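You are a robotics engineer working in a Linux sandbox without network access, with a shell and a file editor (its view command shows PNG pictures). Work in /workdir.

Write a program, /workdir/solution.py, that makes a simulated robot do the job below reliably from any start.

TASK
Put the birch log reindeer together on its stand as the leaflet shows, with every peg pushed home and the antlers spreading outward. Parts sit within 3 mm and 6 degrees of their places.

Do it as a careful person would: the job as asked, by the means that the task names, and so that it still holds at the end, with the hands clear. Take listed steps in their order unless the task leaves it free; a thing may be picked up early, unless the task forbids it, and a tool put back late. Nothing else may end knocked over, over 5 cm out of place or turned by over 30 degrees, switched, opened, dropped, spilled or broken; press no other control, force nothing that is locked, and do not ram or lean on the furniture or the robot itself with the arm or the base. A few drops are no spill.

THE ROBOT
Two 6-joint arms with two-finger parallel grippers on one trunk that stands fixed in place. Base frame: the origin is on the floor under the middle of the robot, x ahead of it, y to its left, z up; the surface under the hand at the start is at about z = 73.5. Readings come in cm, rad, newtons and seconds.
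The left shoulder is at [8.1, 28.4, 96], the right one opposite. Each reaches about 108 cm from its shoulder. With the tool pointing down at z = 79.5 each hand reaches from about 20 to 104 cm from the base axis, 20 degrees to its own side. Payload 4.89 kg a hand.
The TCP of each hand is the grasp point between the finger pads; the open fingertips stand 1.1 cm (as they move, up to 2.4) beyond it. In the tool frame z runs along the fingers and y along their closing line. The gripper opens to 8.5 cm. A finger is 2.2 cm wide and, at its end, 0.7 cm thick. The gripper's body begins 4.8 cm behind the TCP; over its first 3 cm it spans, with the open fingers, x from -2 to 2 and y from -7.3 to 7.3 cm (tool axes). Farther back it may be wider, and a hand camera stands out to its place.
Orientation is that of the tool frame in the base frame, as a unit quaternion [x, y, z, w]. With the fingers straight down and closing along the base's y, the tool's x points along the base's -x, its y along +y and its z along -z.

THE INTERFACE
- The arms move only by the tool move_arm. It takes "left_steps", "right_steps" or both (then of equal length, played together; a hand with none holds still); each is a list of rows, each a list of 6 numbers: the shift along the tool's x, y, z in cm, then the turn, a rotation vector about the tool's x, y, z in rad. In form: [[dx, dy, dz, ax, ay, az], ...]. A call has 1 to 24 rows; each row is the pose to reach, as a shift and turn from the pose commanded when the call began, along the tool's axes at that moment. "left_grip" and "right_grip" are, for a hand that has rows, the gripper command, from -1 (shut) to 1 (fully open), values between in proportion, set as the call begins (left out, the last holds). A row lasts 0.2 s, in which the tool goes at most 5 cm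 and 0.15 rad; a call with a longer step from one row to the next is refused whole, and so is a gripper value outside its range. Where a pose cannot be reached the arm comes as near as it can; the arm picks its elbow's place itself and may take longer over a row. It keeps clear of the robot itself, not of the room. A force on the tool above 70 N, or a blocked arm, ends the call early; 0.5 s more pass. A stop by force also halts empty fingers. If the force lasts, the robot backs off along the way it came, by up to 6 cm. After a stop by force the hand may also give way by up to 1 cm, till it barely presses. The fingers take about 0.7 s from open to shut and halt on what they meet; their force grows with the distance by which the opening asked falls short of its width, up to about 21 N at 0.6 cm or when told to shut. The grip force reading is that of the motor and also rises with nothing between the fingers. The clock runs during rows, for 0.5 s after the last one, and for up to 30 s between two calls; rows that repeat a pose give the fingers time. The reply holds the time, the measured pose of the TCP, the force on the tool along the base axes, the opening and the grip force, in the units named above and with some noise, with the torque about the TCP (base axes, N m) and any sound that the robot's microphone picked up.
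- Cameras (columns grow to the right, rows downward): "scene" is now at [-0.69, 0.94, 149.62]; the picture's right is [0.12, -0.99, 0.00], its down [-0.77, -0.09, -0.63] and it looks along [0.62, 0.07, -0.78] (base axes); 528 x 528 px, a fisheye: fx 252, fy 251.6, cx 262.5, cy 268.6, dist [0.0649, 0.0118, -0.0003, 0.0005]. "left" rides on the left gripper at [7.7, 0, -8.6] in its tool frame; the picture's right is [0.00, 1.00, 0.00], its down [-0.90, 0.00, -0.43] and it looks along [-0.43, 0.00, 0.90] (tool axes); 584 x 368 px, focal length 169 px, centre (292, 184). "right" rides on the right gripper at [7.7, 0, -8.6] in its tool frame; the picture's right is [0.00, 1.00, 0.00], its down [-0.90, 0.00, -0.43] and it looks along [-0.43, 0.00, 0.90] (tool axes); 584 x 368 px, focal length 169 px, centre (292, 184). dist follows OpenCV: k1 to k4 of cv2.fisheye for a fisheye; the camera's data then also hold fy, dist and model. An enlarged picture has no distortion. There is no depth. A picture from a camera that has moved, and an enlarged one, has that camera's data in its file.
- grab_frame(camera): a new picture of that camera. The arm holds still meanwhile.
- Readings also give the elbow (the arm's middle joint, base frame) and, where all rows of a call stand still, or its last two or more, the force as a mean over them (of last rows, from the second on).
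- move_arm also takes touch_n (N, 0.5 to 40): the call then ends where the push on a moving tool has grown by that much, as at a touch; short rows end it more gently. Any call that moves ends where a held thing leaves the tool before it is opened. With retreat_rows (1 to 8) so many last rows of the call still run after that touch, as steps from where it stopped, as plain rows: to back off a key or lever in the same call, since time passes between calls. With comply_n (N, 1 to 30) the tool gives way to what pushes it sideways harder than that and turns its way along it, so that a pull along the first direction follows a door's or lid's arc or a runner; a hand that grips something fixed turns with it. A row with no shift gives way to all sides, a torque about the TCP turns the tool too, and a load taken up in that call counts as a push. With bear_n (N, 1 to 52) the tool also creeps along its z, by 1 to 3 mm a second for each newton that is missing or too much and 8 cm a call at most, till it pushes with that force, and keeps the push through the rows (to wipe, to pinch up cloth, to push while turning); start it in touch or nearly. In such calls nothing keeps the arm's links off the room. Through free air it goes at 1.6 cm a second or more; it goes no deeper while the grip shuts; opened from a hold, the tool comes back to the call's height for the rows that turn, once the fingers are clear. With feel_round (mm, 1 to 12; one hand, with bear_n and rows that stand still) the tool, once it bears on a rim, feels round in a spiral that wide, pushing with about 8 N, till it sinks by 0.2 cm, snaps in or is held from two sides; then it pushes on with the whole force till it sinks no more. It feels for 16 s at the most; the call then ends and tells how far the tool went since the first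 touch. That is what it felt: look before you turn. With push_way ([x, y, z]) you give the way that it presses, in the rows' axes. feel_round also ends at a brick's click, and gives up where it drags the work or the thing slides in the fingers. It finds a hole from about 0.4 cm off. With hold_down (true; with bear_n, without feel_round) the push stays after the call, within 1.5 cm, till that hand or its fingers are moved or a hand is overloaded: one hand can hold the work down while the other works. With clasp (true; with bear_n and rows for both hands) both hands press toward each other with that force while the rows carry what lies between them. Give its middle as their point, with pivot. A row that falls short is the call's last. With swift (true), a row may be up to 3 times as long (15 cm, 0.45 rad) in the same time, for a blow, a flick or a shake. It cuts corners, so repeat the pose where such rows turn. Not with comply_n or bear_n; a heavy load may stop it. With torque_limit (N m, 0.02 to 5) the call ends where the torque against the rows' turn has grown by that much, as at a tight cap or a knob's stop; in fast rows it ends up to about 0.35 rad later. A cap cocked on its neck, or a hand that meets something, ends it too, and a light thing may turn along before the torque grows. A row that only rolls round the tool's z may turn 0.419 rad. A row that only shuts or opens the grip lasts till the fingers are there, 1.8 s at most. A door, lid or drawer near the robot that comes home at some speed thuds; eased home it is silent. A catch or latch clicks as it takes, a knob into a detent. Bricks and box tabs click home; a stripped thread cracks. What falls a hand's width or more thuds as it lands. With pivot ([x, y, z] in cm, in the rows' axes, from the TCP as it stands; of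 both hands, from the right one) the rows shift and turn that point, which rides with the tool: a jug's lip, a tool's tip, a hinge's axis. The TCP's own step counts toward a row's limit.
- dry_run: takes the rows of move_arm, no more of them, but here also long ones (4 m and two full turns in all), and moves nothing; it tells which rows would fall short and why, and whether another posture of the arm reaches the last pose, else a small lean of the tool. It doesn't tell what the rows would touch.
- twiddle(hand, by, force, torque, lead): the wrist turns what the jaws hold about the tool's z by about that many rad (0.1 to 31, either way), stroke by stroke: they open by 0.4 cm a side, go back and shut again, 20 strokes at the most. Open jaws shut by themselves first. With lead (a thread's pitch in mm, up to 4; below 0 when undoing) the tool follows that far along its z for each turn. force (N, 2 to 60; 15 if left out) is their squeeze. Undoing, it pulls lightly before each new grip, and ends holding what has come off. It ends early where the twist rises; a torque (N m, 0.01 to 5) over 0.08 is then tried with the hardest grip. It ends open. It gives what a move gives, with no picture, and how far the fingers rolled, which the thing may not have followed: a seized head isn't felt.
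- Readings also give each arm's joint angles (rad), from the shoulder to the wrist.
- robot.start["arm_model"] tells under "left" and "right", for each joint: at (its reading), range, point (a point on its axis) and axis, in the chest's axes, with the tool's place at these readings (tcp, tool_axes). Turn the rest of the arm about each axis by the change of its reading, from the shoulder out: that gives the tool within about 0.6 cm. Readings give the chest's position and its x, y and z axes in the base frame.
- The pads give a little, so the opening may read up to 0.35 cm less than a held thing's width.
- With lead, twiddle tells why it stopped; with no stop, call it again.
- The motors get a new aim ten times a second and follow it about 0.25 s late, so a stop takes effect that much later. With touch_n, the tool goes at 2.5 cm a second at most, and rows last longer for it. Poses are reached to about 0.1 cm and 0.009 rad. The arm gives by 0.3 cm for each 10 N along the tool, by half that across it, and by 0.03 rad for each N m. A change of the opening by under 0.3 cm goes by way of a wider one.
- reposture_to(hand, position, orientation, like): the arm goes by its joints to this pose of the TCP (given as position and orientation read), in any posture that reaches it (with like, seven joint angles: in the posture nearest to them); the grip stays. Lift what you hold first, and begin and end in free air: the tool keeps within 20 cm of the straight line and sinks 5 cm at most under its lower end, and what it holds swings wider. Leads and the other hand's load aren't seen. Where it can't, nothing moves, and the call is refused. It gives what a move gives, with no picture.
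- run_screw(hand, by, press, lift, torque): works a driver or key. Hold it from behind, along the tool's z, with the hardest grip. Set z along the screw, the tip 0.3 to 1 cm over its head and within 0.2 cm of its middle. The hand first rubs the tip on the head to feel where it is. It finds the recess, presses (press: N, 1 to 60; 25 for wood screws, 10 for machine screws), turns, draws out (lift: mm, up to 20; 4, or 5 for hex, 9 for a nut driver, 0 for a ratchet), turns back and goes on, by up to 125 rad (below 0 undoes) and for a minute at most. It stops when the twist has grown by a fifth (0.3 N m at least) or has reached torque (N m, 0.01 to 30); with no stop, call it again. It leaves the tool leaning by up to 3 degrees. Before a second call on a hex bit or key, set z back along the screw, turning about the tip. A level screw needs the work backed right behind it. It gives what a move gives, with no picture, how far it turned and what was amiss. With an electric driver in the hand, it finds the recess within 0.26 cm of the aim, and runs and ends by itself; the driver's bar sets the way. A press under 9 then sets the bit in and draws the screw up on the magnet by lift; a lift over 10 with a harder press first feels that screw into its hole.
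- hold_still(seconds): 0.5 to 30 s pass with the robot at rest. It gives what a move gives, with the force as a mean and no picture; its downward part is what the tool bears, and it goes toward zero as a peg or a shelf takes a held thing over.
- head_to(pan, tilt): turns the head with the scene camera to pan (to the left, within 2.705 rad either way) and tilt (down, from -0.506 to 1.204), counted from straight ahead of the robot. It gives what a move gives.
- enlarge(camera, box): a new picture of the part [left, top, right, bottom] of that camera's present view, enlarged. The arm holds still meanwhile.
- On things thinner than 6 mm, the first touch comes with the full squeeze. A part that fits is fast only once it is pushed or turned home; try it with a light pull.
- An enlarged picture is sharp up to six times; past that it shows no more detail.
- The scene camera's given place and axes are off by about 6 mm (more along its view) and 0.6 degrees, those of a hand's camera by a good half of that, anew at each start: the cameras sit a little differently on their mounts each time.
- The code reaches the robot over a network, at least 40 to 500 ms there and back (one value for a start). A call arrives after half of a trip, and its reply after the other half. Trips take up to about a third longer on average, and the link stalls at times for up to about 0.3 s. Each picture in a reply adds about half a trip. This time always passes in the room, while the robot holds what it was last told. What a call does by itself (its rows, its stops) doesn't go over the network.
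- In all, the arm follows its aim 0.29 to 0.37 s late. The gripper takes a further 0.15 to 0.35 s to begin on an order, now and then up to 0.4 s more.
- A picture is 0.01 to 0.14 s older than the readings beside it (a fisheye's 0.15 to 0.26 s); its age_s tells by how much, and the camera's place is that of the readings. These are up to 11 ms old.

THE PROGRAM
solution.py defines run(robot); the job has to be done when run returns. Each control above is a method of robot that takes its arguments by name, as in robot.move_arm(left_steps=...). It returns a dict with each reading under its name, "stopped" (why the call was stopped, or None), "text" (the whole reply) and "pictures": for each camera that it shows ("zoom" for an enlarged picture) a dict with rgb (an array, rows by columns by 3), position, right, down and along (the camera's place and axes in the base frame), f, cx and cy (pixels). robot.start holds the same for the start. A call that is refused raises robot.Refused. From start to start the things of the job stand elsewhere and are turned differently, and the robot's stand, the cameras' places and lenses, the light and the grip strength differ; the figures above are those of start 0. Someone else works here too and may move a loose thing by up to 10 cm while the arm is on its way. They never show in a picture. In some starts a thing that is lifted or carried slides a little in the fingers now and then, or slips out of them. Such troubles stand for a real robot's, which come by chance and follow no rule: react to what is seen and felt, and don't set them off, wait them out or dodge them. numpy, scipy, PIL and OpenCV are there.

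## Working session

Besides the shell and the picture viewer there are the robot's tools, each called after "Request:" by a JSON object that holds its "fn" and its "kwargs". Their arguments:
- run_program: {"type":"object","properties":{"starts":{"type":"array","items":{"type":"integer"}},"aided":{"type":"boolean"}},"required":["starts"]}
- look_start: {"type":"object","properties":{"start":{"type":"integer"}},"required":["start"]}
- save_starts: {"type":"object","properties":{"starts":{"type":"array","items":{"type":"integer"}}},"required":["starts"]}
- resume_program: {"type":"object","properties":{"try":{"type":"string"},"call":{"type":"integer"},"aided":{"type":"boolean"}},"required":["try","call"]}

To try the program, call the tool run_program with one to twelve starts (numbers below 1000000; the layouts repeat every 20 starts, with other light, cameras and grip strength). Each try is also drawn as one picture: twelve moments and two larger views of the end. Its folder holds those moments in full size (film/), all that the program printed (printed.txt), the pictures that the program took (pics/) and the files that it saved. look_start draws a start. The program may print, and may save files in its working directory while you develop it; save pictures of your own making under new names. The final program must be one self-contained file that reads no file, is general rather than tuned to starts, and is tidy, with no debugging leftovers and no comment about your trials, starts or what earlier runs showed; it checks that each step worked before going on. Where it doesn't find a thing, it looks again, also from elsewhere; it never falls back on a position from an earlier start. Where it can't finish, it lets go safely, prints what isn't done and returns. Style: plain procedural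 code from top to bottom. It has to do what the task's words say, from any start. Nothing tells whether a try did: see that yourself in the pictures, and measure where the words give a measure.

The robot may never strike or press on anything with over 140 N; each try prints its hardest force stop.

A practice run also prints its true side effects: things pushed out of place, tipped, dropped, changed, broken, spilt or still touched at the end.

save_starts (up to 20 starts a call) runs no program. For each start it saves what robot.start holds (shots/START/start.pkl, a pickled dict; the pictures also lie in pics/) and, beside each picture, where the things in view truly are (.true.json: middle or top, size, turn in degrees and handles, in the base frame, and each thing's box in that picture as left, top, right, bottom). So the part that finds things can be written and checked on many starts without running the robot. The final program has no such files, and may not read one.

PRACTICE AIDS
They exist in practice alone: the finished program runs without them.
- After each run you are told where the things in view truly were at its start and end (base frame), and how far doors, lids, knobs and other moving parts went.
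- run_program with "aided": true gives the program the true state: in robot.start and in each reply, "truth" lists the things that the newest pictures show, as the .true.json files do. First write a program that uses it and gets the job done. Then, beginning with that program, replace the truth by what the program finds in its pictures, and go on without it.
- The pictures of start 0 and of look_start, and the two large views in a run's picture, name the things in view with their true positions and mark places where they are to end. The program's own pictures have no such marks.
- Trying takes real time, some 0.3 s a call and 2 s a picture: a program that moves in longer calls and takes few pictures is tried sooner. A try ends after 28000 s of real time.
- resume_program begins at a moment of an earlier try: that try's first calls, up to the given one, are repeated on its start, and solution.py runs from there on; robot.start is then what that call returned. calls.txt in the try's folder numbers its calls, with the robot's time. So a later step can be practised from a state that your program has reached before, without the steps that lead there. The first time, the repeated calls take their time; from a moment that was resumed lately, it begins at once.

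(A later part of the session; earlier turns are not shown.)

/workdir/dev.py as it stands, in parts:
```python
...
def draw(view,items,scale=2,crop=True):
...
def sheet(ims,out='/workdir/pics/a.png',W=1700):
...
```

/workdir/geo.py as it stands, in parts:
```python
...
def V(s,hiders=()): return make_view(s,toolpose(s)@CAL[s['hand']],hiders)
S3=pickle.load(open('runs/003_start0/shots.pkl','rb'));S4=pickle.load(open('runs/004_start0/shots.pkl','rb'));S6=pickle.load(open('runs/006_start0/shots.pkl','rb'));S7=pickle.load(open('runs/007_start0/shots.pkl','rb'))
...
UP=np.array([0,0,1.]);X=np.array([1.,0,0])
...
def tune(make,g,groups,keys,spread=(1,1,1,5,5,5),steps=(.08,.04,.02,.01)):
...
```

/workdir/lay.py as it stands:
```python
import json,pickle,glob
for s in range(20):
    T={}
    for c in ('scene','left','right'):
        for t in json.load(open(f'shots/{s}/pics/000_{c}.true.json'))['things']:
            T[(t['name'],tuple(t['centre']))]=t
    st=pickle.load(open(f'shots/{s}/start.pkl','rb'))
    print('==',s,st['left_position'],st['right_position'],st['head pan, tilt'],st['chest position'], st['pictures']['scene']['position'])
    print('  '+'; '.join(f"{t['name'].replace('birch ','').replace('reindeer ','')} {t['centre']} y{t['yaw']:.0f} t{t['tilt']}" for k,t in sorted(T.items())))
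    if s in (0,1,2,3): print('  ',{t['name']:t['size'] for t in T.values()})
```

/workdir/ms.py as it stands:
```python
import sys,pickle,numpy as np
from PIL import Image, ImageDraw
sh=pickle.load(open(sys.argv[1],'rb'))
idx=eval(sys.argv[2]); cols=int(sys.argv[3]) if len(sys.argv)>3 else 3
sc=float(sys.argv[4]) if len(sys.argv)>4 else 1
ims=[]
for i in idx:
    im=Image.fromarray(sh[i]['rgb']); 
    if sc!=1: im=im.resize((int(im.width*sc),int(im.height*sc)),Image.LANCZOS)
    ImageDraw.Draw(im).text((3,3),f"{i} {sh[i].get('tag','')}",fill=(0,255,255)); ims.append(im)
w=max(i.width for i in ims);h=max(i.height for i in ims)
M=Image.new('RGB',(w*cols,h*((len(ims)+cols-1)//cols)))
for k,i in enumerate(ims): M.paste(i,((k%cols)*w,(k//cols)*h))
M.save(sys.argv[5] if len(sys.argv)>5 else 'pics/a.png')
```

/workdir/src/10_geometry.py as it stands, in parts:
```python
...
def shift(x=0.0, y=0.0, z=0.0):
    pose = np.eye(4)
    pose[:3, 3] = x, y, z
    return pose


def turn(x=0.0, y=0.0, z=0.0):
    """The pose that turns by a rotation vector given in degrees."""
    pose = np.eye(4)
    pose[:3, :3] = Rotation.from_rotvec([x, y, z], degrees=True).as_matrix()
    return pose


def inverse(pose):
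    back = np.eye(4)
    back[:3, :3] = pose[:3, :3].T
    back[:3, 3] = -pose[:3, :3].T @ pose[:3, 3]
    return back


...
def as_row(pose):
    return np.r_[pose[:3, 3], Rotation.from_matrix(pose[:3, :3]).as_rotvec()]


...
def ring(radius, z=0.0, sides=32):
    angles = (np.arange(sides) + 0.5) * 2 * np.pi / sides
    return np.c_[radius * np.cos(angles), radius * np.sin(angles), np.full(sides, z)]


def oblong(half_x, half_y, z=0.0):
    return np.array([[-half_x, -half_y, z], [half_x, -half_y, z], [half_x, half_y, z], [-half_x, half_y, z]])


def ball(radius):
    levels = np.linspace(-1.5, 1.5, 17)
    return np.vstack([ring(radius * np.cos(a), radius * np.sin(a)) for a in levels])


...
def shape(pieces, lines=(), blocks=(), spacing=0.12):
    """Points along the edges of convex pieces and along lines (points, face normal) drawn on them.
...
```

View /workdir/pics/a.png

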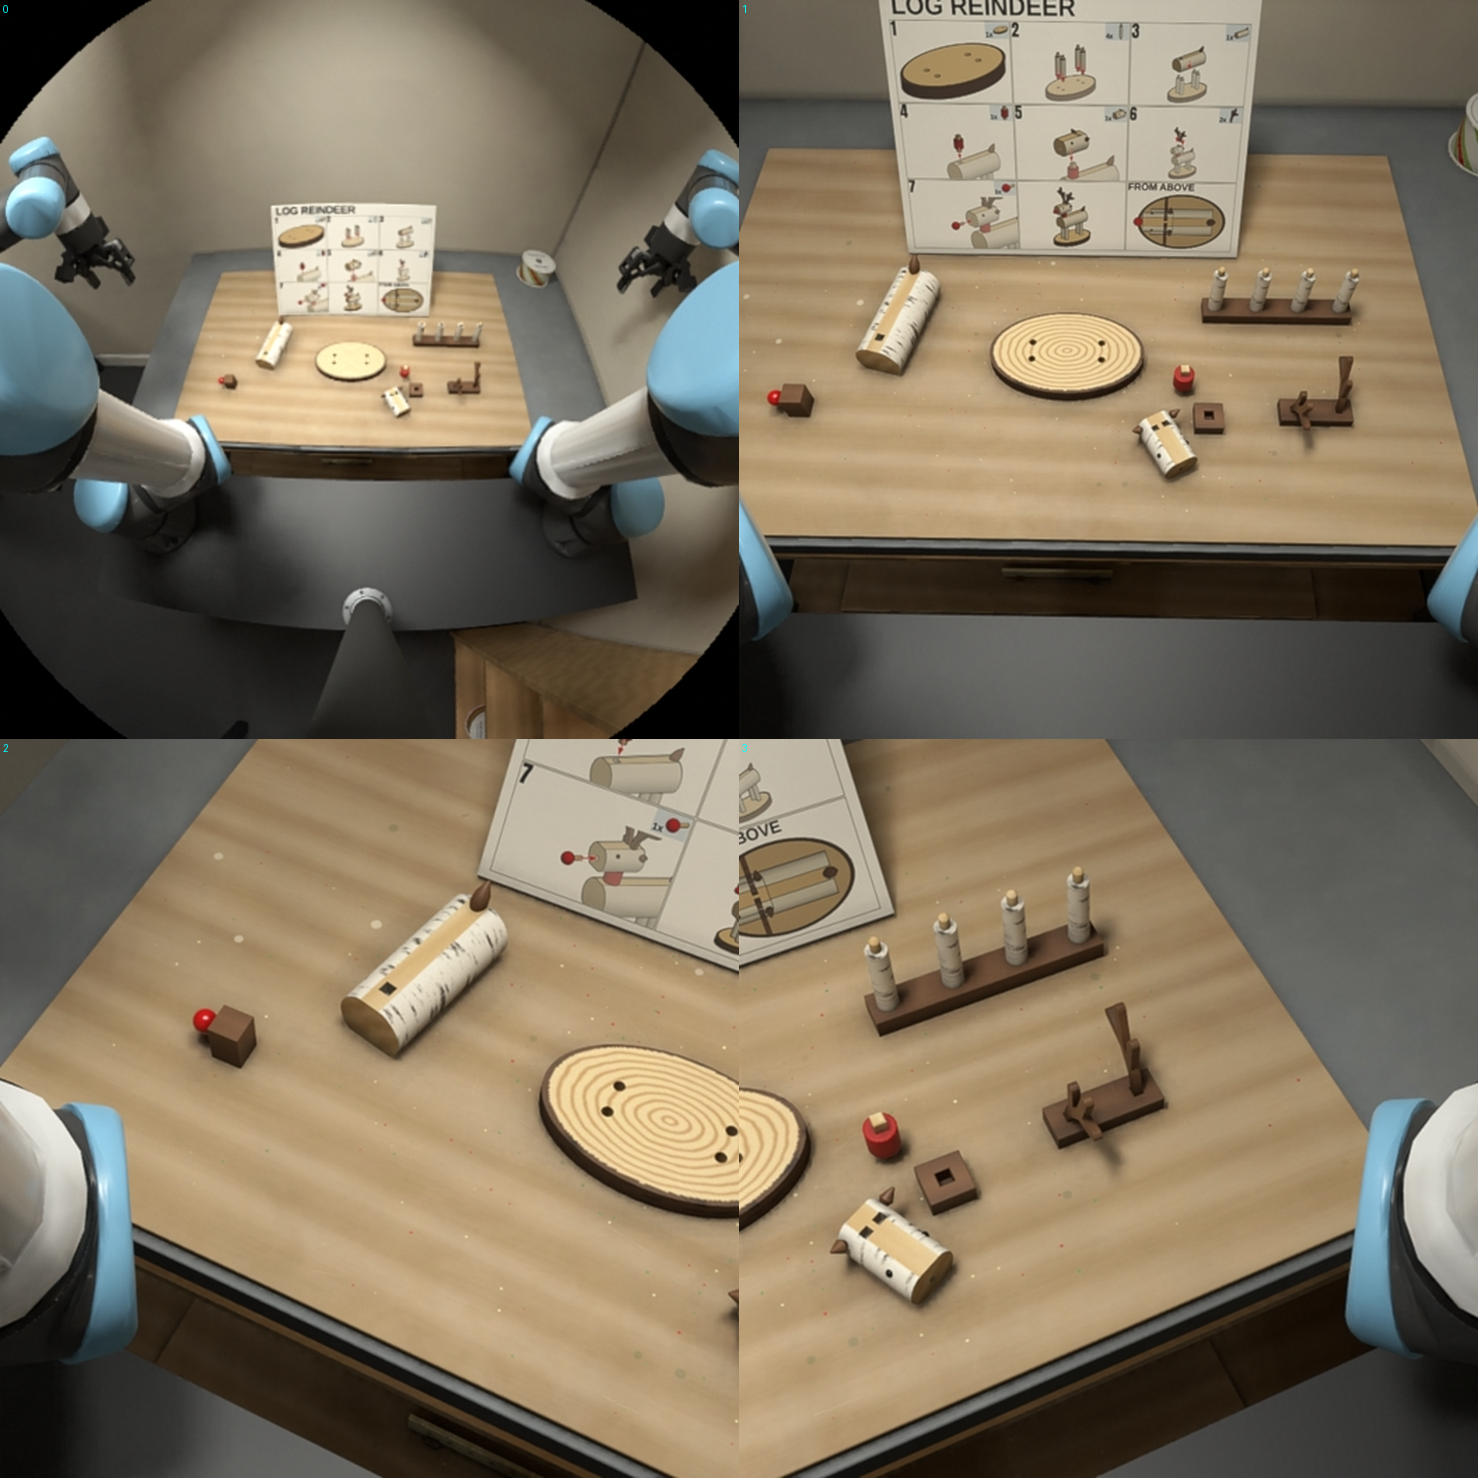

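```bash
cd /workdir && python - <<'E'
import pickle,numpy as np
from PIL import Image
M=Image.new('RGB',(528*4,400*3))
for s in range(10):
    sh=pickle.load(open(f'runs/008_start{s}/shots.pkl','rb'))
    M.paste(Image.fromarray(sh[1]['rgb']).crop((0,60,528,460)),((s%4)*528,(s//4)*400))
    if s==0: print({k:v for k,v in sh[1].items() if k!='rgb'}); print({k:v for k,v in sh[0].items() if k!='rgb'})
M.save('pics/a.png')
E
python lay.py | grep -v '^   {' | cut -c1-900 | python -c "
import sys,re
for l in sys.stdin:
    if l.startswith('=='): print(l.strip())
    else: print('   ',[x.strip() for x in l.split(';') if any(k in x for k in ('body','head','neck','stand'))])"
```

```text
{'position': array([-1.5300e+00, -1.0000e-02,  1.4856e+02]), 'right': array([-7.e-04, -1.e+00,  0.e+00]), 'down': array([-8.578e-01,  6.000e-04, -5.139e-01]), 'along': array([ 5.139e-01, -4.000e-04, -8.578e-01]), 'f': 540.4, 'cx': 259.8, 'cy': 276.1, 'age_s': 0.239}
{'position': array([-1.5300e+00, -1.0000e-02,  1.4856e+02]), 'right': array([-7.e-04, -1.e+00,  0.e+00]), 'down': array([-8.578e-01,  6.000e-04, -5.139e-01]), 'along': array([ 5.139e-01, -4.000e-04, -8.578e-01]), 'f': 252.0, 'cx': 262.5, 'cy': 268.6, 'fy': 251.6, 'dist': array([ 0.0649,  0.0118, -0.0003,  0.0005]), 'model': 'fisheye', 'age_s': 0.232}
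== 0 [54.59, 35.92, 107.43] [53.36, -17.15, 108.02] [0.119, 0.89] [-0.02, 0.0, 96.0] [ -0.69   0.94 149.62]
    ['log body [55.6, 41.9, 77.4] y66 t0', 'log head [46.3, 27.2, 76.0] y121 t0', 'oval log stand [42.5, 10.0, 75.4] y-90 t0', 'neck [30.6, -27.6, 76.6] y95 t0']
== 1 [59.31, 21.66, 104.86] [58.86, -27.69, 104.37] [-0.192, 0.997] [0.0, -0.0, 96.01] [ -1.44  -1.39 148.8 ]
    ['log body [46.2, 32.3, 77.4] y-156 t0', 'log head [51.8, 16.6, 76.0] y-16 t0', 'oval log stand [42.5, 0.0, 75.4] y-90 t0', 'neck [28.4, -29.2, 76.6] y141 t0']
== 2 [62.22, 14.14, 103.46] [54.28, -37.11, 98.47] [0.206, 0.745] [0.01, -0.0, 96.0] [-5.0000e-02  1.7800e+00  1.5082e+02]
    ['log body [40.6, 37.0, 77.4] y52 t0', 'log head [34.4, -8.9, 76.0] y-5 t0', 'oval log stand [47.5, -5.0, 75.4] y-90 t0', 'neck [44.8, -23.8, 76.6] y-21 t0']
== 3 [59.65, 13.9, 106.73] [56.76, -45.07, 106.15] [-0.017, 1.049] [0.0, 0.0, 96.01] [-1.6600e+00 -1.3000e-01  1.4843e+02]
    ['log body [31.9, 29.4, 77.4] y106 t0', 'log head [29.7, 15.6, 76.0] y153 t0', 'oval log stand [47.5, -5.0, 75.4] y-90 t0', 'neck [60.5, -42.8, 76.6] y-151 t0']
== 4 [68.78, 31.82, 100.63] [53.43, -16.91, 106.13] [0.038, 0.923] [-0.02, -0.02, 96.0] [ -0.83   0.31 149.36]
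    ['log body [46.2, 40.4, 77.4] y-91 t0', 'log head [27.5, 17.9, 76.0] y-164 t0', 'oval log stand [42.6, 5.0, 75.4] y-90 t0', 'neck [59.0, -29.6, 76.6] y179 t0']
== 5 [54.25, 14.08, 105.14] [65.77, -46.11, 102.1] [0.25, 0.948] [-0.01, 0.0, 96.0] [ -1.22   1.89 149.17]
    ['log body [52.0, 24.9, 77.4] y-14 t0', 'log head [35.8, -6.2, 76.0] y28 t0', 'oval log stand [47.6, 5.0, 75.4] y-90 t0', 'neck [43.9, -8.3, 76.6] y91 t0']
== 6 [60.54, 23.98, 105.29] [58.44, -38.49, 101.13] [0.187, 1.035] [0.0, -0.01, 95.98] [ -1.68   1.3  148.54]
    ['log body [53.1, 34.6, 77.4] y121 t0', 'log head [28.3, -3.9, 76.0] y166 t0', 'oval log stand [42.5, 5.0, 75.4] y-90 t0', 'neck [31.0, 17.9, 76.6] y127 t0']
== 7 [58.49, 32.58, 103.81] [52.55, -19.48, 106.72] [0.133, 1.012] [-0.01, -0.01, 96.0] [ -1.46   0.95 148.69]
    ['log body [54.1, 39.4, 77.4] y118 t0', 'log head [38.3, 34.0, 76.0] y86 t0', 'oval log stand [42.5, 10.0, 75.4] y-90 t0', 'neck [51.0, -27.1, 76.6] y-80 t0']
== 8 [61.3, 22.32, 102.39] [57.35, -31.87, 104.53] [-0.234, 0.916] [-0.02, -0.01, 96.0] [ -1.    -1.81 149.41]
    ['log body [35.5, 25.0, 77.4] y-65 t0', 'log head [29.3, 7.2, 76.0] y-15 t0', 'oval log stand [42.6, 5.0, 75.4] y-90 t0', 'neck [27.0, -13.2, 76.6] y124 t0']
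== 9 [63.39, 18.77, 100.7] [68.11, -39.69, 102.58] [0.133, 0.96] [-0.02, 0.01, 95.99] [ -1.11   1.   149.09]
    ['log body [54.8, 30.6, 77.4] y-33 t0', 'log head [26.4, -2.5, 76.0] y67 t0', 'oval log stand [42.5, 0.0, 75.4] y-90 t0', 'neck [45.8, -21.2, 76.6] y88 t0']
== 10 [52.41, 19.89, 100.55] [59.8, -20.35, 108.11] [-0.201, 0.901] [-0.0, 0.01, 96.01] [ -0.84  -1.58 149.54]
    ['log body [48.4, 42.1, 77.4] y153 t0', 'log head [32.2, 6.9, 76.0] y84 t0', 'oval log stand [42.6, 10.0, 75.4] y-90 t0', 'neck [39.8, -16.1, 76.6] y8 t0']
== 11 [54.64, 12.53, 105.05] [64.56, -47.15, 107.01] [-0.52, 1.201] [0.0, -0.01, 95.98] [ -3.56  -2.88 147.47]
    ['log body [52.6, 9.8, 77.4] y163 t0', 'log head [30.4, 23.9, 76.0] y88 t0', 'oval log stand [47.5, -5.0, 75.4] y-90 t0', 'neck [42.4, -43.2, 76.6] y98 t0']
== 12 [55.86, 4.57, 106.16] [56.94, -49.83, 100.67] [-0.237, 1.084] [0.0, -0.0, 96.0] [ -2.09  -1.57 148.19]
    ['log body [30.4, 25.2, 77.4] y-104 t0', 'log head [31.6, 11.9, 76.0] y110 t0', 'oval log stand [47.5, -5.0, 75.4] y-90 t0', 'neck [42.5, -23.6, 76.6] y-80 t0']
== 13 [68.6, 17.89, 99.53] [66.7, -41.0, 103.82] [-0.014, 0.93] [-0.0, -0.0, 96.0] [-8.7000e-01 -1.1000e-01  1.4931e+02]
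    ['log body [33.0, 11.6, 77.4] y-36 t0', 'log head [53.2, 22.4, 76.0] y29 t0', 'oval log stand [47.5, 5.0, 75.4] y-90 t0', 'neck [29.1, -13.5, 76.6] y32 t0']
== 14 [54.45, 13.33, 108.2] [61.77, -40.5, 104.32] [0.091, 1.007] [-0.0, 0.0, 96.0] [ -1.4    0.66 148.73]
    ['log body [50.9, 33.1, 77.4] y-31 t0', 'log head [53.1, 13.3, 76.0] y168 t0', 'oval log stand [42.5, 0.0, 75.4] y-90 t0', 'neck [51.5, 6.6, 76.6] y-90 t0']
== 15 [55.79, 5.11, 106.61] [54.73, -48.58, 107.66] [-0.503, 0.981] [-0.01, 0.0, 96.01] [ -2.11  -3.57 148.93]
    ['log body [45.2, 21.5, 77.4] y126 t0', 'log head [28.2, 9.1, 76.0] y166 t0', 'oval log stand [42.5, -5.0, 75.4] y-90 t0', 'neck [43.9, -20.2, 76.6] y54 t0']
== 16 [62.89, 30.02, 107.3] [59.7, -32.04, 104.28] [0.204, 0.895] [-0.01, -0.01, 96.0] [ -0.82   1.61 149.58]
    ['log body [49.6, 28.8, 77.4] y-172 t0', 'log head [29.5, 25.4, 76.0] y-106 t0', 'oval log stand [47.6, 5.0, 75.4] y-90 t0', 'neck [30.1, 5.2, 76.6] y-148 t0']
== 17 [67.87, 32.63, 100.79] [59.22, -25.45, 99.21] [-0.119, 1.007] [-0.0, -0.01, 96.0] [ -1.41  -0.86 148.74]
    ['log body [44.1, 23.8, 77.4] y-178 t0', 'log head [31.5, 28.7, 76.0] y30 t0', 'oval log stand [42.6, 10.0, 75.4] y-90 t0', 'neck [46.6, -28.0, 76.6] y-121 t0']
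== 18 [61.76, 15.63, 105.69] [63.56, -31.53, 104.19] [-0.033, 0.951] [0.02, -0.01, 96.0] [ -1.    -0.25 149.15]
    ['log body [52.4, 15.0, 77.4] y-40 t0', 'log head [42.6, 34.6, 76.0] y31 t0', 'oval log stand [47.5, -5.0, 75.4] y-90 t0', 'neck [37.7, 0.0, 76.6] y172 t0']
== 19 [53.41, 16.98, 106.48] [58.59, -30.25, 101.7] [0.117, 0.939] [0.01, 0.0, 95.98] [ -0.97   0.9  149.24]
    ['log body [49.4, 30.6, 77.4] y31 t0', 'log head [27.8, 19.3, 76.0] y-9 t0', 'oval log stand [42.5, 0.0, 75.4] y-90 t0', 'neck [54.6, 8.2, 76.6] y96 t0']
```

View /workdir/pics/a.png

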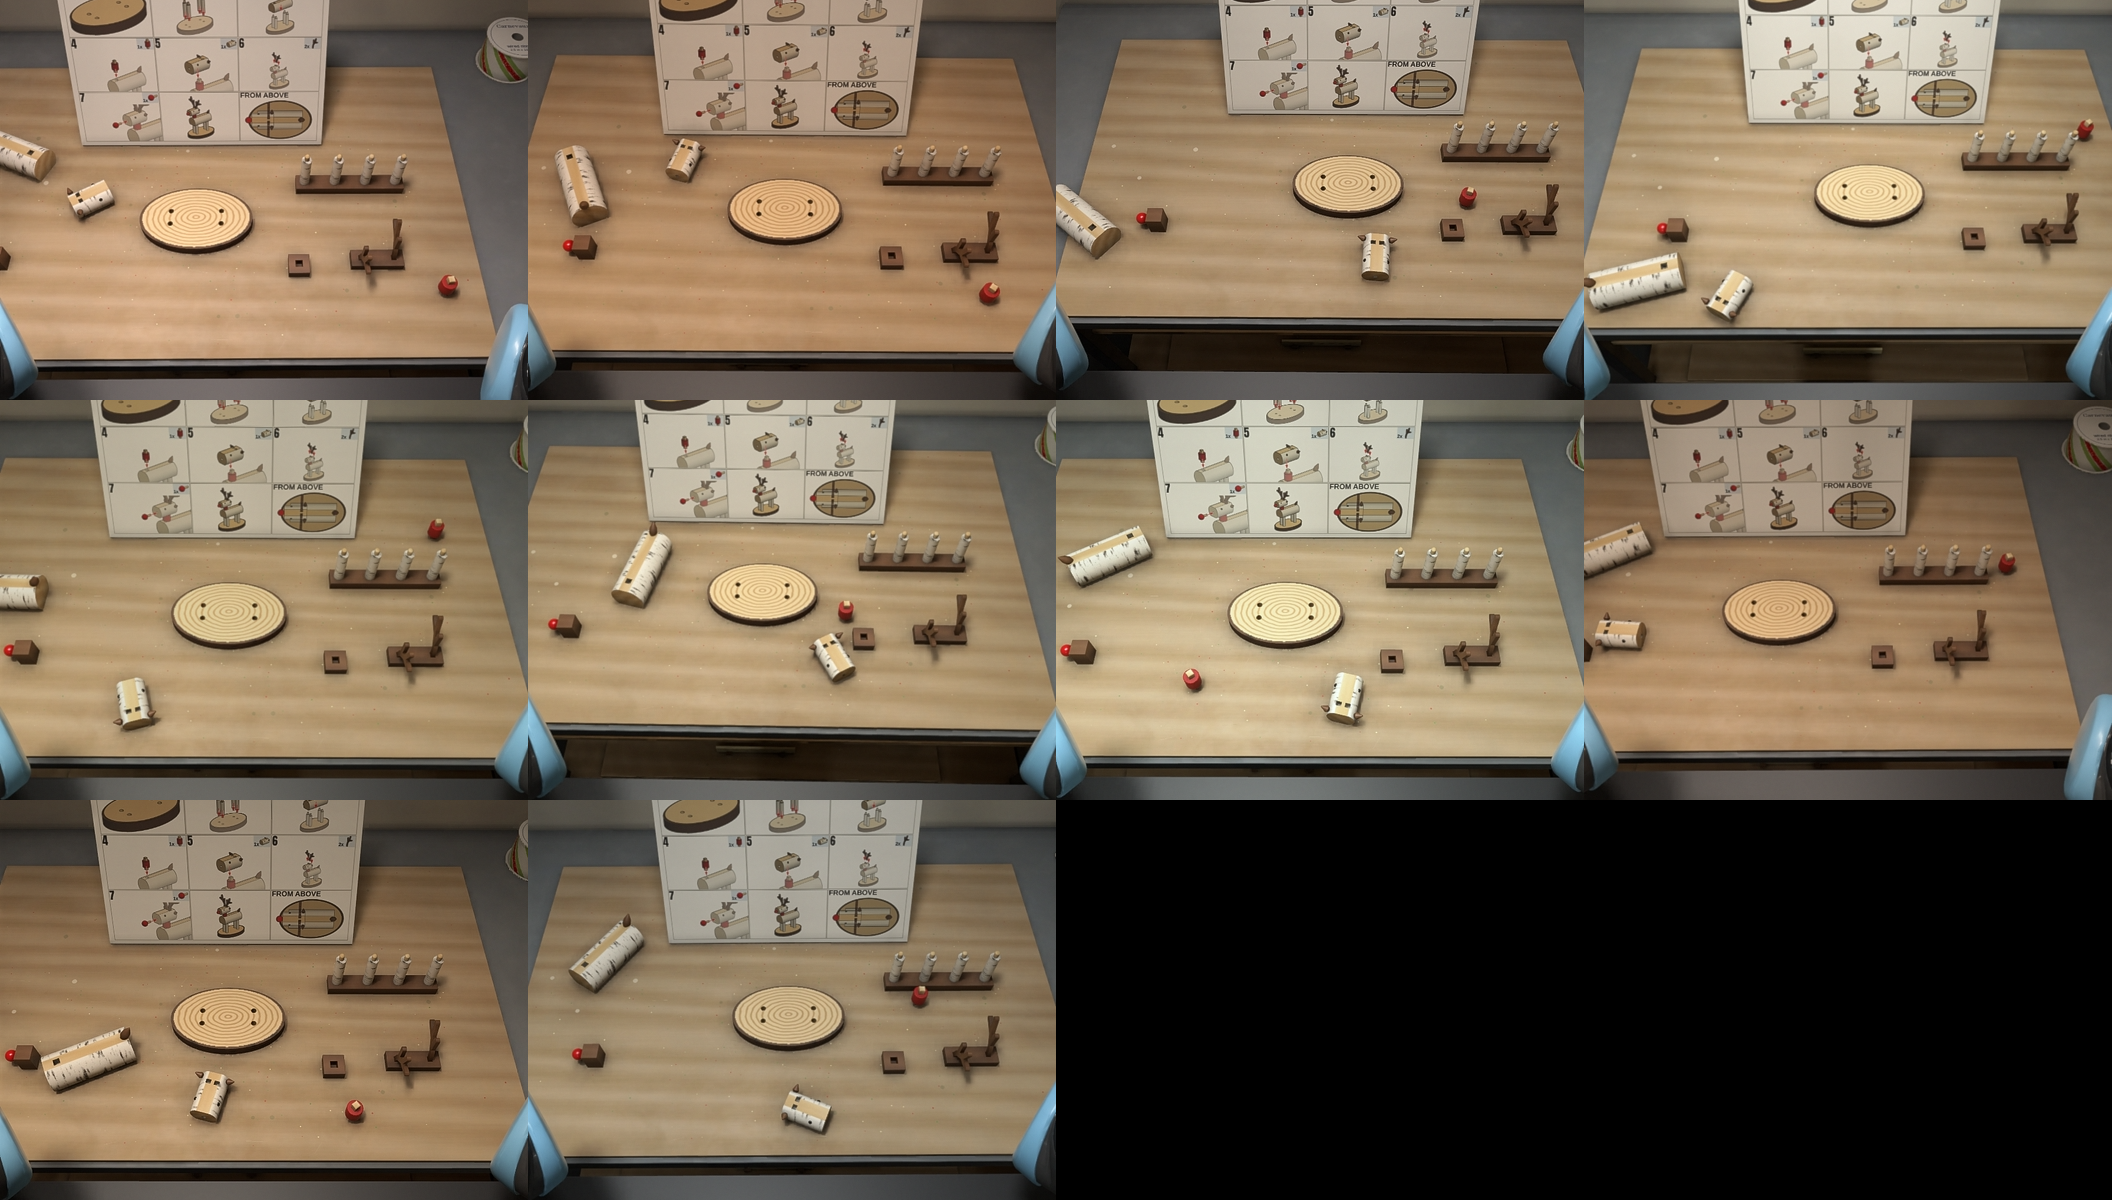

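```bash
cd /workdir && python - <<'E'
exec(open('geo.py').read())
for n,S in(('S3',S3),('S4',S4),('S6',S6),('S7',S7)):
    print(n,[(i,s['tag'],s['hand'][0],int(s['f']),tuple(np.round(s['pose'][0]).astype(int).tolist())) for i,s in enumerate(S)])
E
cat geo1.py geo2.py | head -60; python ms.py runs/003_start0/shots.pkl "range(len(sh))" 5 0.6
```

```text
S3 [(0, 'stand', 'r', 422, (41, 10, 86)), (1, 'stand', 'r', 1016, (41, 10, 86)), (2, 'stand', 'r', 422, (42, 9, 86)), (3, 'stand', 'r', 1016, (42, 9, 86)), (4, 'stand', 'r', 422, (42, 11, 86)), (5, 'stand', 'r', 1016, (42, 11, 86)), (6, 'leg', 'r', 1016, (48, -8, 92)), (7, 'leg', 'r', 1016, (49, -6, 92)), (8, 'neck', 'r', 1016, (29, -28, 88)), (9, 'neck', 'r', 1016, (30, -26, 88)), (10, 'ant', 'r', 675, (34, -18, 90)), (11, 'ant', 'r', 675, (35, -16, 90)), (12, 'blk', 'r', 1016, (34, -8, 87)), (13, 'blk', 'r', 1016, (35, -6, 87)), (14, 'body', 'l', 508, (54, 42, 89)), (15, 'body', 'l', 508, (55, 40, 89)), (16, 'body', 'l', 508, (55, 43, 89)), (17, 'head', 'l', 849, (45, 27, 88)), (18, 'head', 'l', 849, (45, 26, 88)), (19, 'head', 'l', 849, (45, 29, 88)), (20, 'nose', 'l', 1016, (34, 41, 88)), (21, 'nose', 'l', 1016, (35, 40, 88)), (22, 'nose', 'l', 1016, (35, 42, 88))]
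S4 [(0, 'cal', 'r', 764, (41, 10, 87)), (1, 'cal', 'r', 764, (42, 9, 87)), (2, 'cal', 'r', 764, (46, 10, 86)), (3, 'cal', 'r', 764, (37, 10, 85)), (4, 'cal', 'r', 764, (42, 11, 87)), (5, 'cal', 'r', 764, (43, 11, 87)), (6, 'cal', 'r', 764, (41, 15, 85)), (7, 'leg', 'r', 591, (39, -7, 88)), (8, 'ant', 'r', 591, (35, -27, 86)), (9, 'ant', 'r', 591, (36, -12, 97)), (10, 'neck', 'r', 1016, (29, -29, 95)), (11, 'cal', 'l', 764, (41, 10, 87)), (12, 'cal', 'l', 764, (42, 11, 87)), (13, 'cal', 'l', 764, (46, 10, 86)), (14, 'cal', 'l', 764, (37, 10, 85)), (15, 'cal', 'l', 764, (42, 9, 87)), (16, 'cal', 'l', 764, (43, 9, 87)), (17, 'cal', 'l', 764, (41, 5, 85)), (18, 'body', 'l', 591, (46, 46, 86)), (19, 'head', 'l', 1016, (42, 35, 84)), (20, 'head', 'l', 1016, (41, 31, 93)), (21, 'head', 'l', 1016, (41, 31, 93)), (22, 'nose', 'l', 1016, (41, 31, 93))]
S6 [(0, 'grip', 'r', 508, (50, -8, 82)), (1, 'own', 'r', 508, (44, 14, 84)), (2, 'obs', 'l', 675, (42, 28, 88)), (3, 'obs', 'l', 675, (42, 28, 88)), (4, 'obs', 'l', 675, (42, 28, 88)), (5, 'obs', 'l', 675, (42, 28, 88))]
S7 [(0, 'cal', 'l', 1016, (36, 10, 97)), (1, 'cal', 'l', 739, (37, 10, 85)), (2, 'cal', 'l', 563, (43, 9, 82)), (3, 'cal', 'l', 739, (42, 9, 87)), (4, 'cal', 'l', 849, (46, 10, 89)), (5, 'body0', 'l', 508, (56, 42, 87)), (6, 'bodyown', 'l', 337, (55, 42, 77)), (7, 'body', 'r', 591, (45, -14, 99)), (8, 'bodyown', 'l', 337, (45, 2, 99)), (9, 'body', 'r', 591, (45, -14, 99)), (10, 'body', 'r', 591, (45, -14, 99)), (11, 'head0', 'l', 849, (46, 27, 87)), (12, 'headown', 'l', 337, (46, 27, 77)), (13, 'head', 'r', 1016, (45, -14, 99)), (14, 'headown', 'l', 337, (45, 2, 99)), (15, 'head', 'r', 1016, (45, -14, 99)), (16, 'head', 'r', 1016, (45, -14, 99)), (17, 'head', 'r', 1016, (45, -14, 99)), (18, 'head', 'r', 1016, (45, -14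, 99)), (19, 'nose0', 'l', 849, (36, 42, 88)), (20, 'noseown', 'l', 337, (36, 42, 78)), (21, 'nose', 'r', 1016, (45, -14, 99)), (22, 'noseown', 'l', 675, (45, 2, 99)), (23, 'nose', 'r', 1016, (45, -14, 99)), (24, 'nose', 'r', 1016, (45, -14, 99)), (25, 'ant0', 'r', 849, (34, -16, 90)), (26, 'antown', 'r', 508, (34, -16, 80)), (27, 'ant', 'l', 849, (45, 8, 99)), (28, 'ant', 'l', 849, (45, 8, 99)), (29, 'ant', 'l', 849, (45, 8, 99)), (30, 'ant', 'l', 849, (45, 8, 99)), (31, 'neck0', 'r', 849, (30, -28, 88)), (32, 'neckown', 'r', 508, (31, -28, 78)), (33, 'neck', 'l', 849, (45, 8, 99)), (34, 'neck', 'l', 849, (45, 8, 99)), (35, 'neck', 'l', 849, (45, 8, 99)), (36, 'neck', 'l', 849, (45, 8, 99))]
exec(open('geo.py').read())
import re
L=[l for l in open('runs/007_start0/printed.txt') if l.startswith(('body','head'))]
P=[TP(*[np.fromstring(x,sep=' ') for x in re.findall(r'\[(.*?)\]',l)[:2]]) for l in L]
g=dict(L=6.25,r=2.7,zc=1.87,top=4.43,hs=.52,hx=-4.2,hr=.44,ox=0,tx=5.7,tw=.85)
T0=shift(55.45,41.55,74.4)@turn(z=66)
groups=[([V(S7[5]),V(S3[14]),V(S3[15]),V(S3[16]),V(S4[18])],T0),([held(7,P[1],5.4),held(8,toolpose(S7[8]),5.4),held(9,P[2],5.4),held(10,P[3],5.4)],inverse(P[0])@T0)]
g=tune(body,g,groups,['L','zc','top','hs','hx','hr','ox','tw','r'])
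print([as_row(T) for _,T in groups])
ims=[draw(v,[(body(g),T)],1.2) for vs,T in groups for v in vs][3:]
g=dict(L=3.1,r=2.0,zc=1.68,top=3.36,hs=.48,hx=.5,ax=.33,ay=.42,apx=1.45,apy=.68,nz=1.45,nr=.33,tw=.95)
T0=shift(46.3,27.2,74.4)@turn(z=121)
groups=[([V(S7[11]),V(S3[17]),V(S3[18]),V(S3[19]),V(S4[19]),V(S4[20])],T0),([held(13,P[5],4),held(14,toolpose(S7[14]),4),held(15,P[6],4),held(16,P[7],4)],inverse(P[4])@T0)]
groups+=[([held(17,TP([45,2,99],[0,0,90]),4)],groups[1][1]),([held(18,TP([45,2,99],[0,0,-90]),4)],groups[1][1])]
g=tune(head,g,groups,['zc','top','hs','hx','ax','ay','apx','apy','nz','nr','tw','r','L'])
print([as_row(T) for _,T in groups])
ims+=[draw(v,[(head(g),T)],1.2) for vs,T in groups for v in vs][3:]
sheet(ims)
exec(open('geo.py').read())
ims=[rect(V(S7[5]),from_row(np.array([55.547, 41.593, 74.418, 0, 0,  1.153]))@shift(z=4.39),(-6.5,-3),(-1.2,1.2),100)]
ims+=[rect(V(S4[8]),shift(35.55,-20.8,76)@turn(x=90),(-1.5,5.5),(-1,7),70)]
ims+=[rect(V(S4[8]),shift(35.55,-15.8,76)@turn(x=90),(-5.5,1.5),(-1,7),70)]
ims+=[rect(V(S4[7]),shift(49.55,-7.5,76)@turn(z=90)@turn(x=90),(-2,2),(-2,8),60)]
T=TP([45,2,99],[0,0,0]); T[:3,3]=[45.09,1.96,99.01]
ims+=[rect(V(S7[23]),shift(45.09,1.96,99.01)@turn(x=90),(-1.5,3.5),(-3,1),80)]
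ims+=[rect(V(S7[34]),shift(45.04,-2.06,99.96)@turn(z=44.5+90)@turn(x=90),(-2.5,2.5),(-4,1.5),80)]
ims+=[rect(V(S7[29]),shift(44.97,-2.03,100.07)@turn(z=90)@turn(x=90)@shift(z=.3),(-2,3),(-6.5,0),80)]
sheet(ims)
```

View /workdir/pics/a.png

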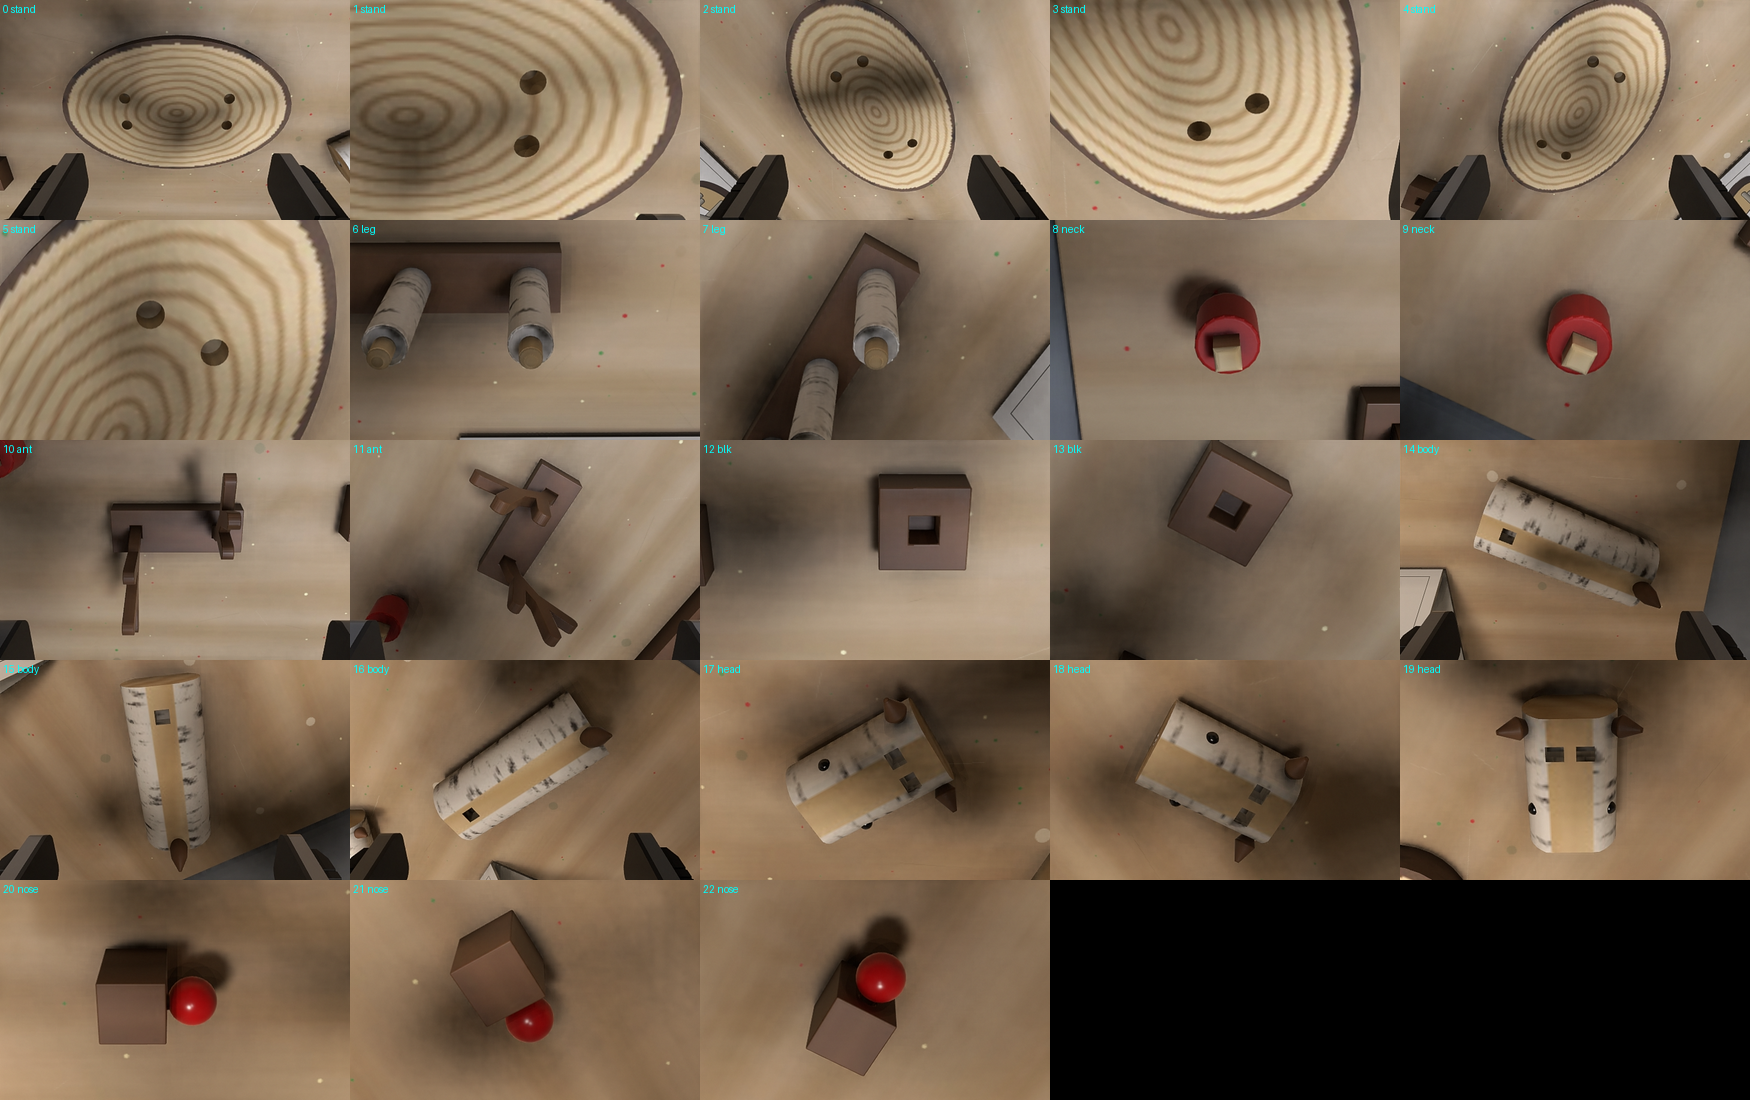

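```bash
cd /workdir && cat > geo4.py <<'E'
exec(open('geo.py').read())
B=shift(42.55,10,74.4)@turn(z=-90)
Z=(0,0,0,0,0,0)
def bx(g): return shape([box((g['x0'],g['x1']),(g['y0'],g['y1']),(0,g['z']))])
ims=[]
def go(make,g,vs,keys,T=B,spread=Z):
    groups=[(vs,T)]
    g=tune(make,g,groups,keys,spread,steps=(.1,.04,.015)); print(as_row(inverse(B)@groups[0][1]))
    ims.extend(draw(v,[(make(g),groups[0][1])],1) for v in vs[:3]); return g
K=['x0','x1','y0','y1','z']
go(bx,dict(x0=11.9,x1=15.1,y0=-8.6,y1=-5.4,z=1.3),[V(S3[12]),V(S3[13])],K)
go(bx,dict(x0=24.2,x1=31.8,y0=-8.3,y1=-5.7,z=1.2),[V(S3[10]),V(S3[11]),V(S4[8]),V(S4[9])],K)
go(bx,dict(x0=16,x1=34,y0=5.5,y1=8.5,z=1.6),[V(S3[6]),V(S3[7]),V(S4[7])],K)
go(bx,dict(x0=-31,x1=-28.6,y0=-8.2,y1=-5.8,z=3.4),[V(S3[20]),V(S3[21]),V(S3[22]),V(S7[19])],K)
def stand(g): return shape([np.vstack([ring(1,z,48)*[g['a'],g['b'],1] for z in(0,g['h'])])],[(ring(g['r'],g['h'])+[a*4,b*1.15,0],UP) for a in(-1,1) for b in(-1,1)]+[(ring(1,g['h'],48)*[g['ai'],g['bi'],1],UP)])
go(stand,dict(a=8.9,b=5.6,h=2,r=.42,ai=8.5,bi=5.3),[V(S3[i]) for i in(0,2,4,1)]+[V(S7[0])],['a','b','ai','bi','r'])
def leg(g):
    r,p,l,c=g['r'],g['p'],g['l'],.12
    return shape([np.vstack([ring(r,0),ring(r,g['L'])]),np.vstack([ring(p,g['L']),ring(p,g['L']+l-c),ring(p-c,g['L']+l)])],[],[box((-2,2),(-1.5,1.5),(-1.6,0))])
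go(leg,dict(r=.8,p=.39,l=1.1,L=6),[V(S3[6]),V(S3[7]),V(S4[7])],['r','p','l','L'],B@shift(17.5,7,1.6),(.3,.3,0,2,2,0))
def nose(g): return shape([ball(g['r'])],[],[box((.95,3.4),(-1.2,1.2),(-2.3,1.1))])
go(nose,dict(r=.9),[V(S3[20]),V(S3[21]),V(S3[22]),V(S7[19])],['r'],B@shift(-32,-7,2.3),(.3,.3,.3,0,0,0))
def neck(g):
    p,l,c=g['p'],g['l'],g['c']
    return shape([np.vstack([ring(g['r'],0),ring(g['r'],g['L'])]),np.vstack([oblong(p,p,g['L']),oblong(p,p,g['L']+l-c),oblong(p-c,p-c,g['L']+l)]),np.vstack([oblong(p,p,0),oblong(p,p,-l+c),oblong(p-c,p-c,-l)])])
go(neck,dict(r=1.15,L=2.3,p=.45,l=1.05,c=.08),[V(S3[8]),V(S3[9]),V(S4[10]),V(S7[31])],['r','L','p','l','c'],shift(30.6,-27.6,75.45)@turn(z=95),(.3,.3,.3,1,1,5))
sheet(ims)
E
python geo4.py | grep -v '^0.1 \|^0.04 '
```

```text
0.015 0.062187881545355254 {'x0': 12.08, 'x1': 15.24, 'y0': -8.64, 'y1': -5.675, 'z': 1.365}
[ 0. -0. -0.  0.  0.  0.]
0.015 0.7589405212849507 {'x0': 24.0, 'x1': 31.96, 'y0': -8.355, 'y1': -5.585, 'z': 1.375}
[-0. -0. -0.  0.  0. -0.]
0.015 0.7315633504813998 {'x0': 16.115, 'x1': 34.16, 'y0': 5.625, 'y1': 8.375, 'z': 1.585}
[ 0. -0. -0.  0.  0. -0.]
0.015 0.7997788798156615 {'x0': -30.985, 'x1': -28.625, 'y0': -8.175, 'y1': -5.8, 'z': 3.4}
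[ 0. -0.  0.  0.  0.  0.]
0.015 0.7315997070681856 {'a': 8.915, 'b': 5.585, 'h': 2, 'r': 0.405, 'ai': 8.5, 'bi': 5.325}
[-0.  0. -0. -0.  0. -0.]
0.015 0.6957386185149437 {'r': 0.8, 'p': 0.39, 'l': 1.045, 'L': 6}
[17.501  7.041  1.6    0.008 -0.002  0.   ]
0.015 0.8489296866068655 {'r': 0.86}
[-31.946  -6.99    2.318   0.     -0.     -0.   ]
0.015 0.7619908375917804 {'r': 1.05, 'L': 2.275, 'p': 0.45, 'l': 0.99, 'c': -0.005}
[ 37.608 -11.97    0.999   0.     -0.023  -3.039]
```

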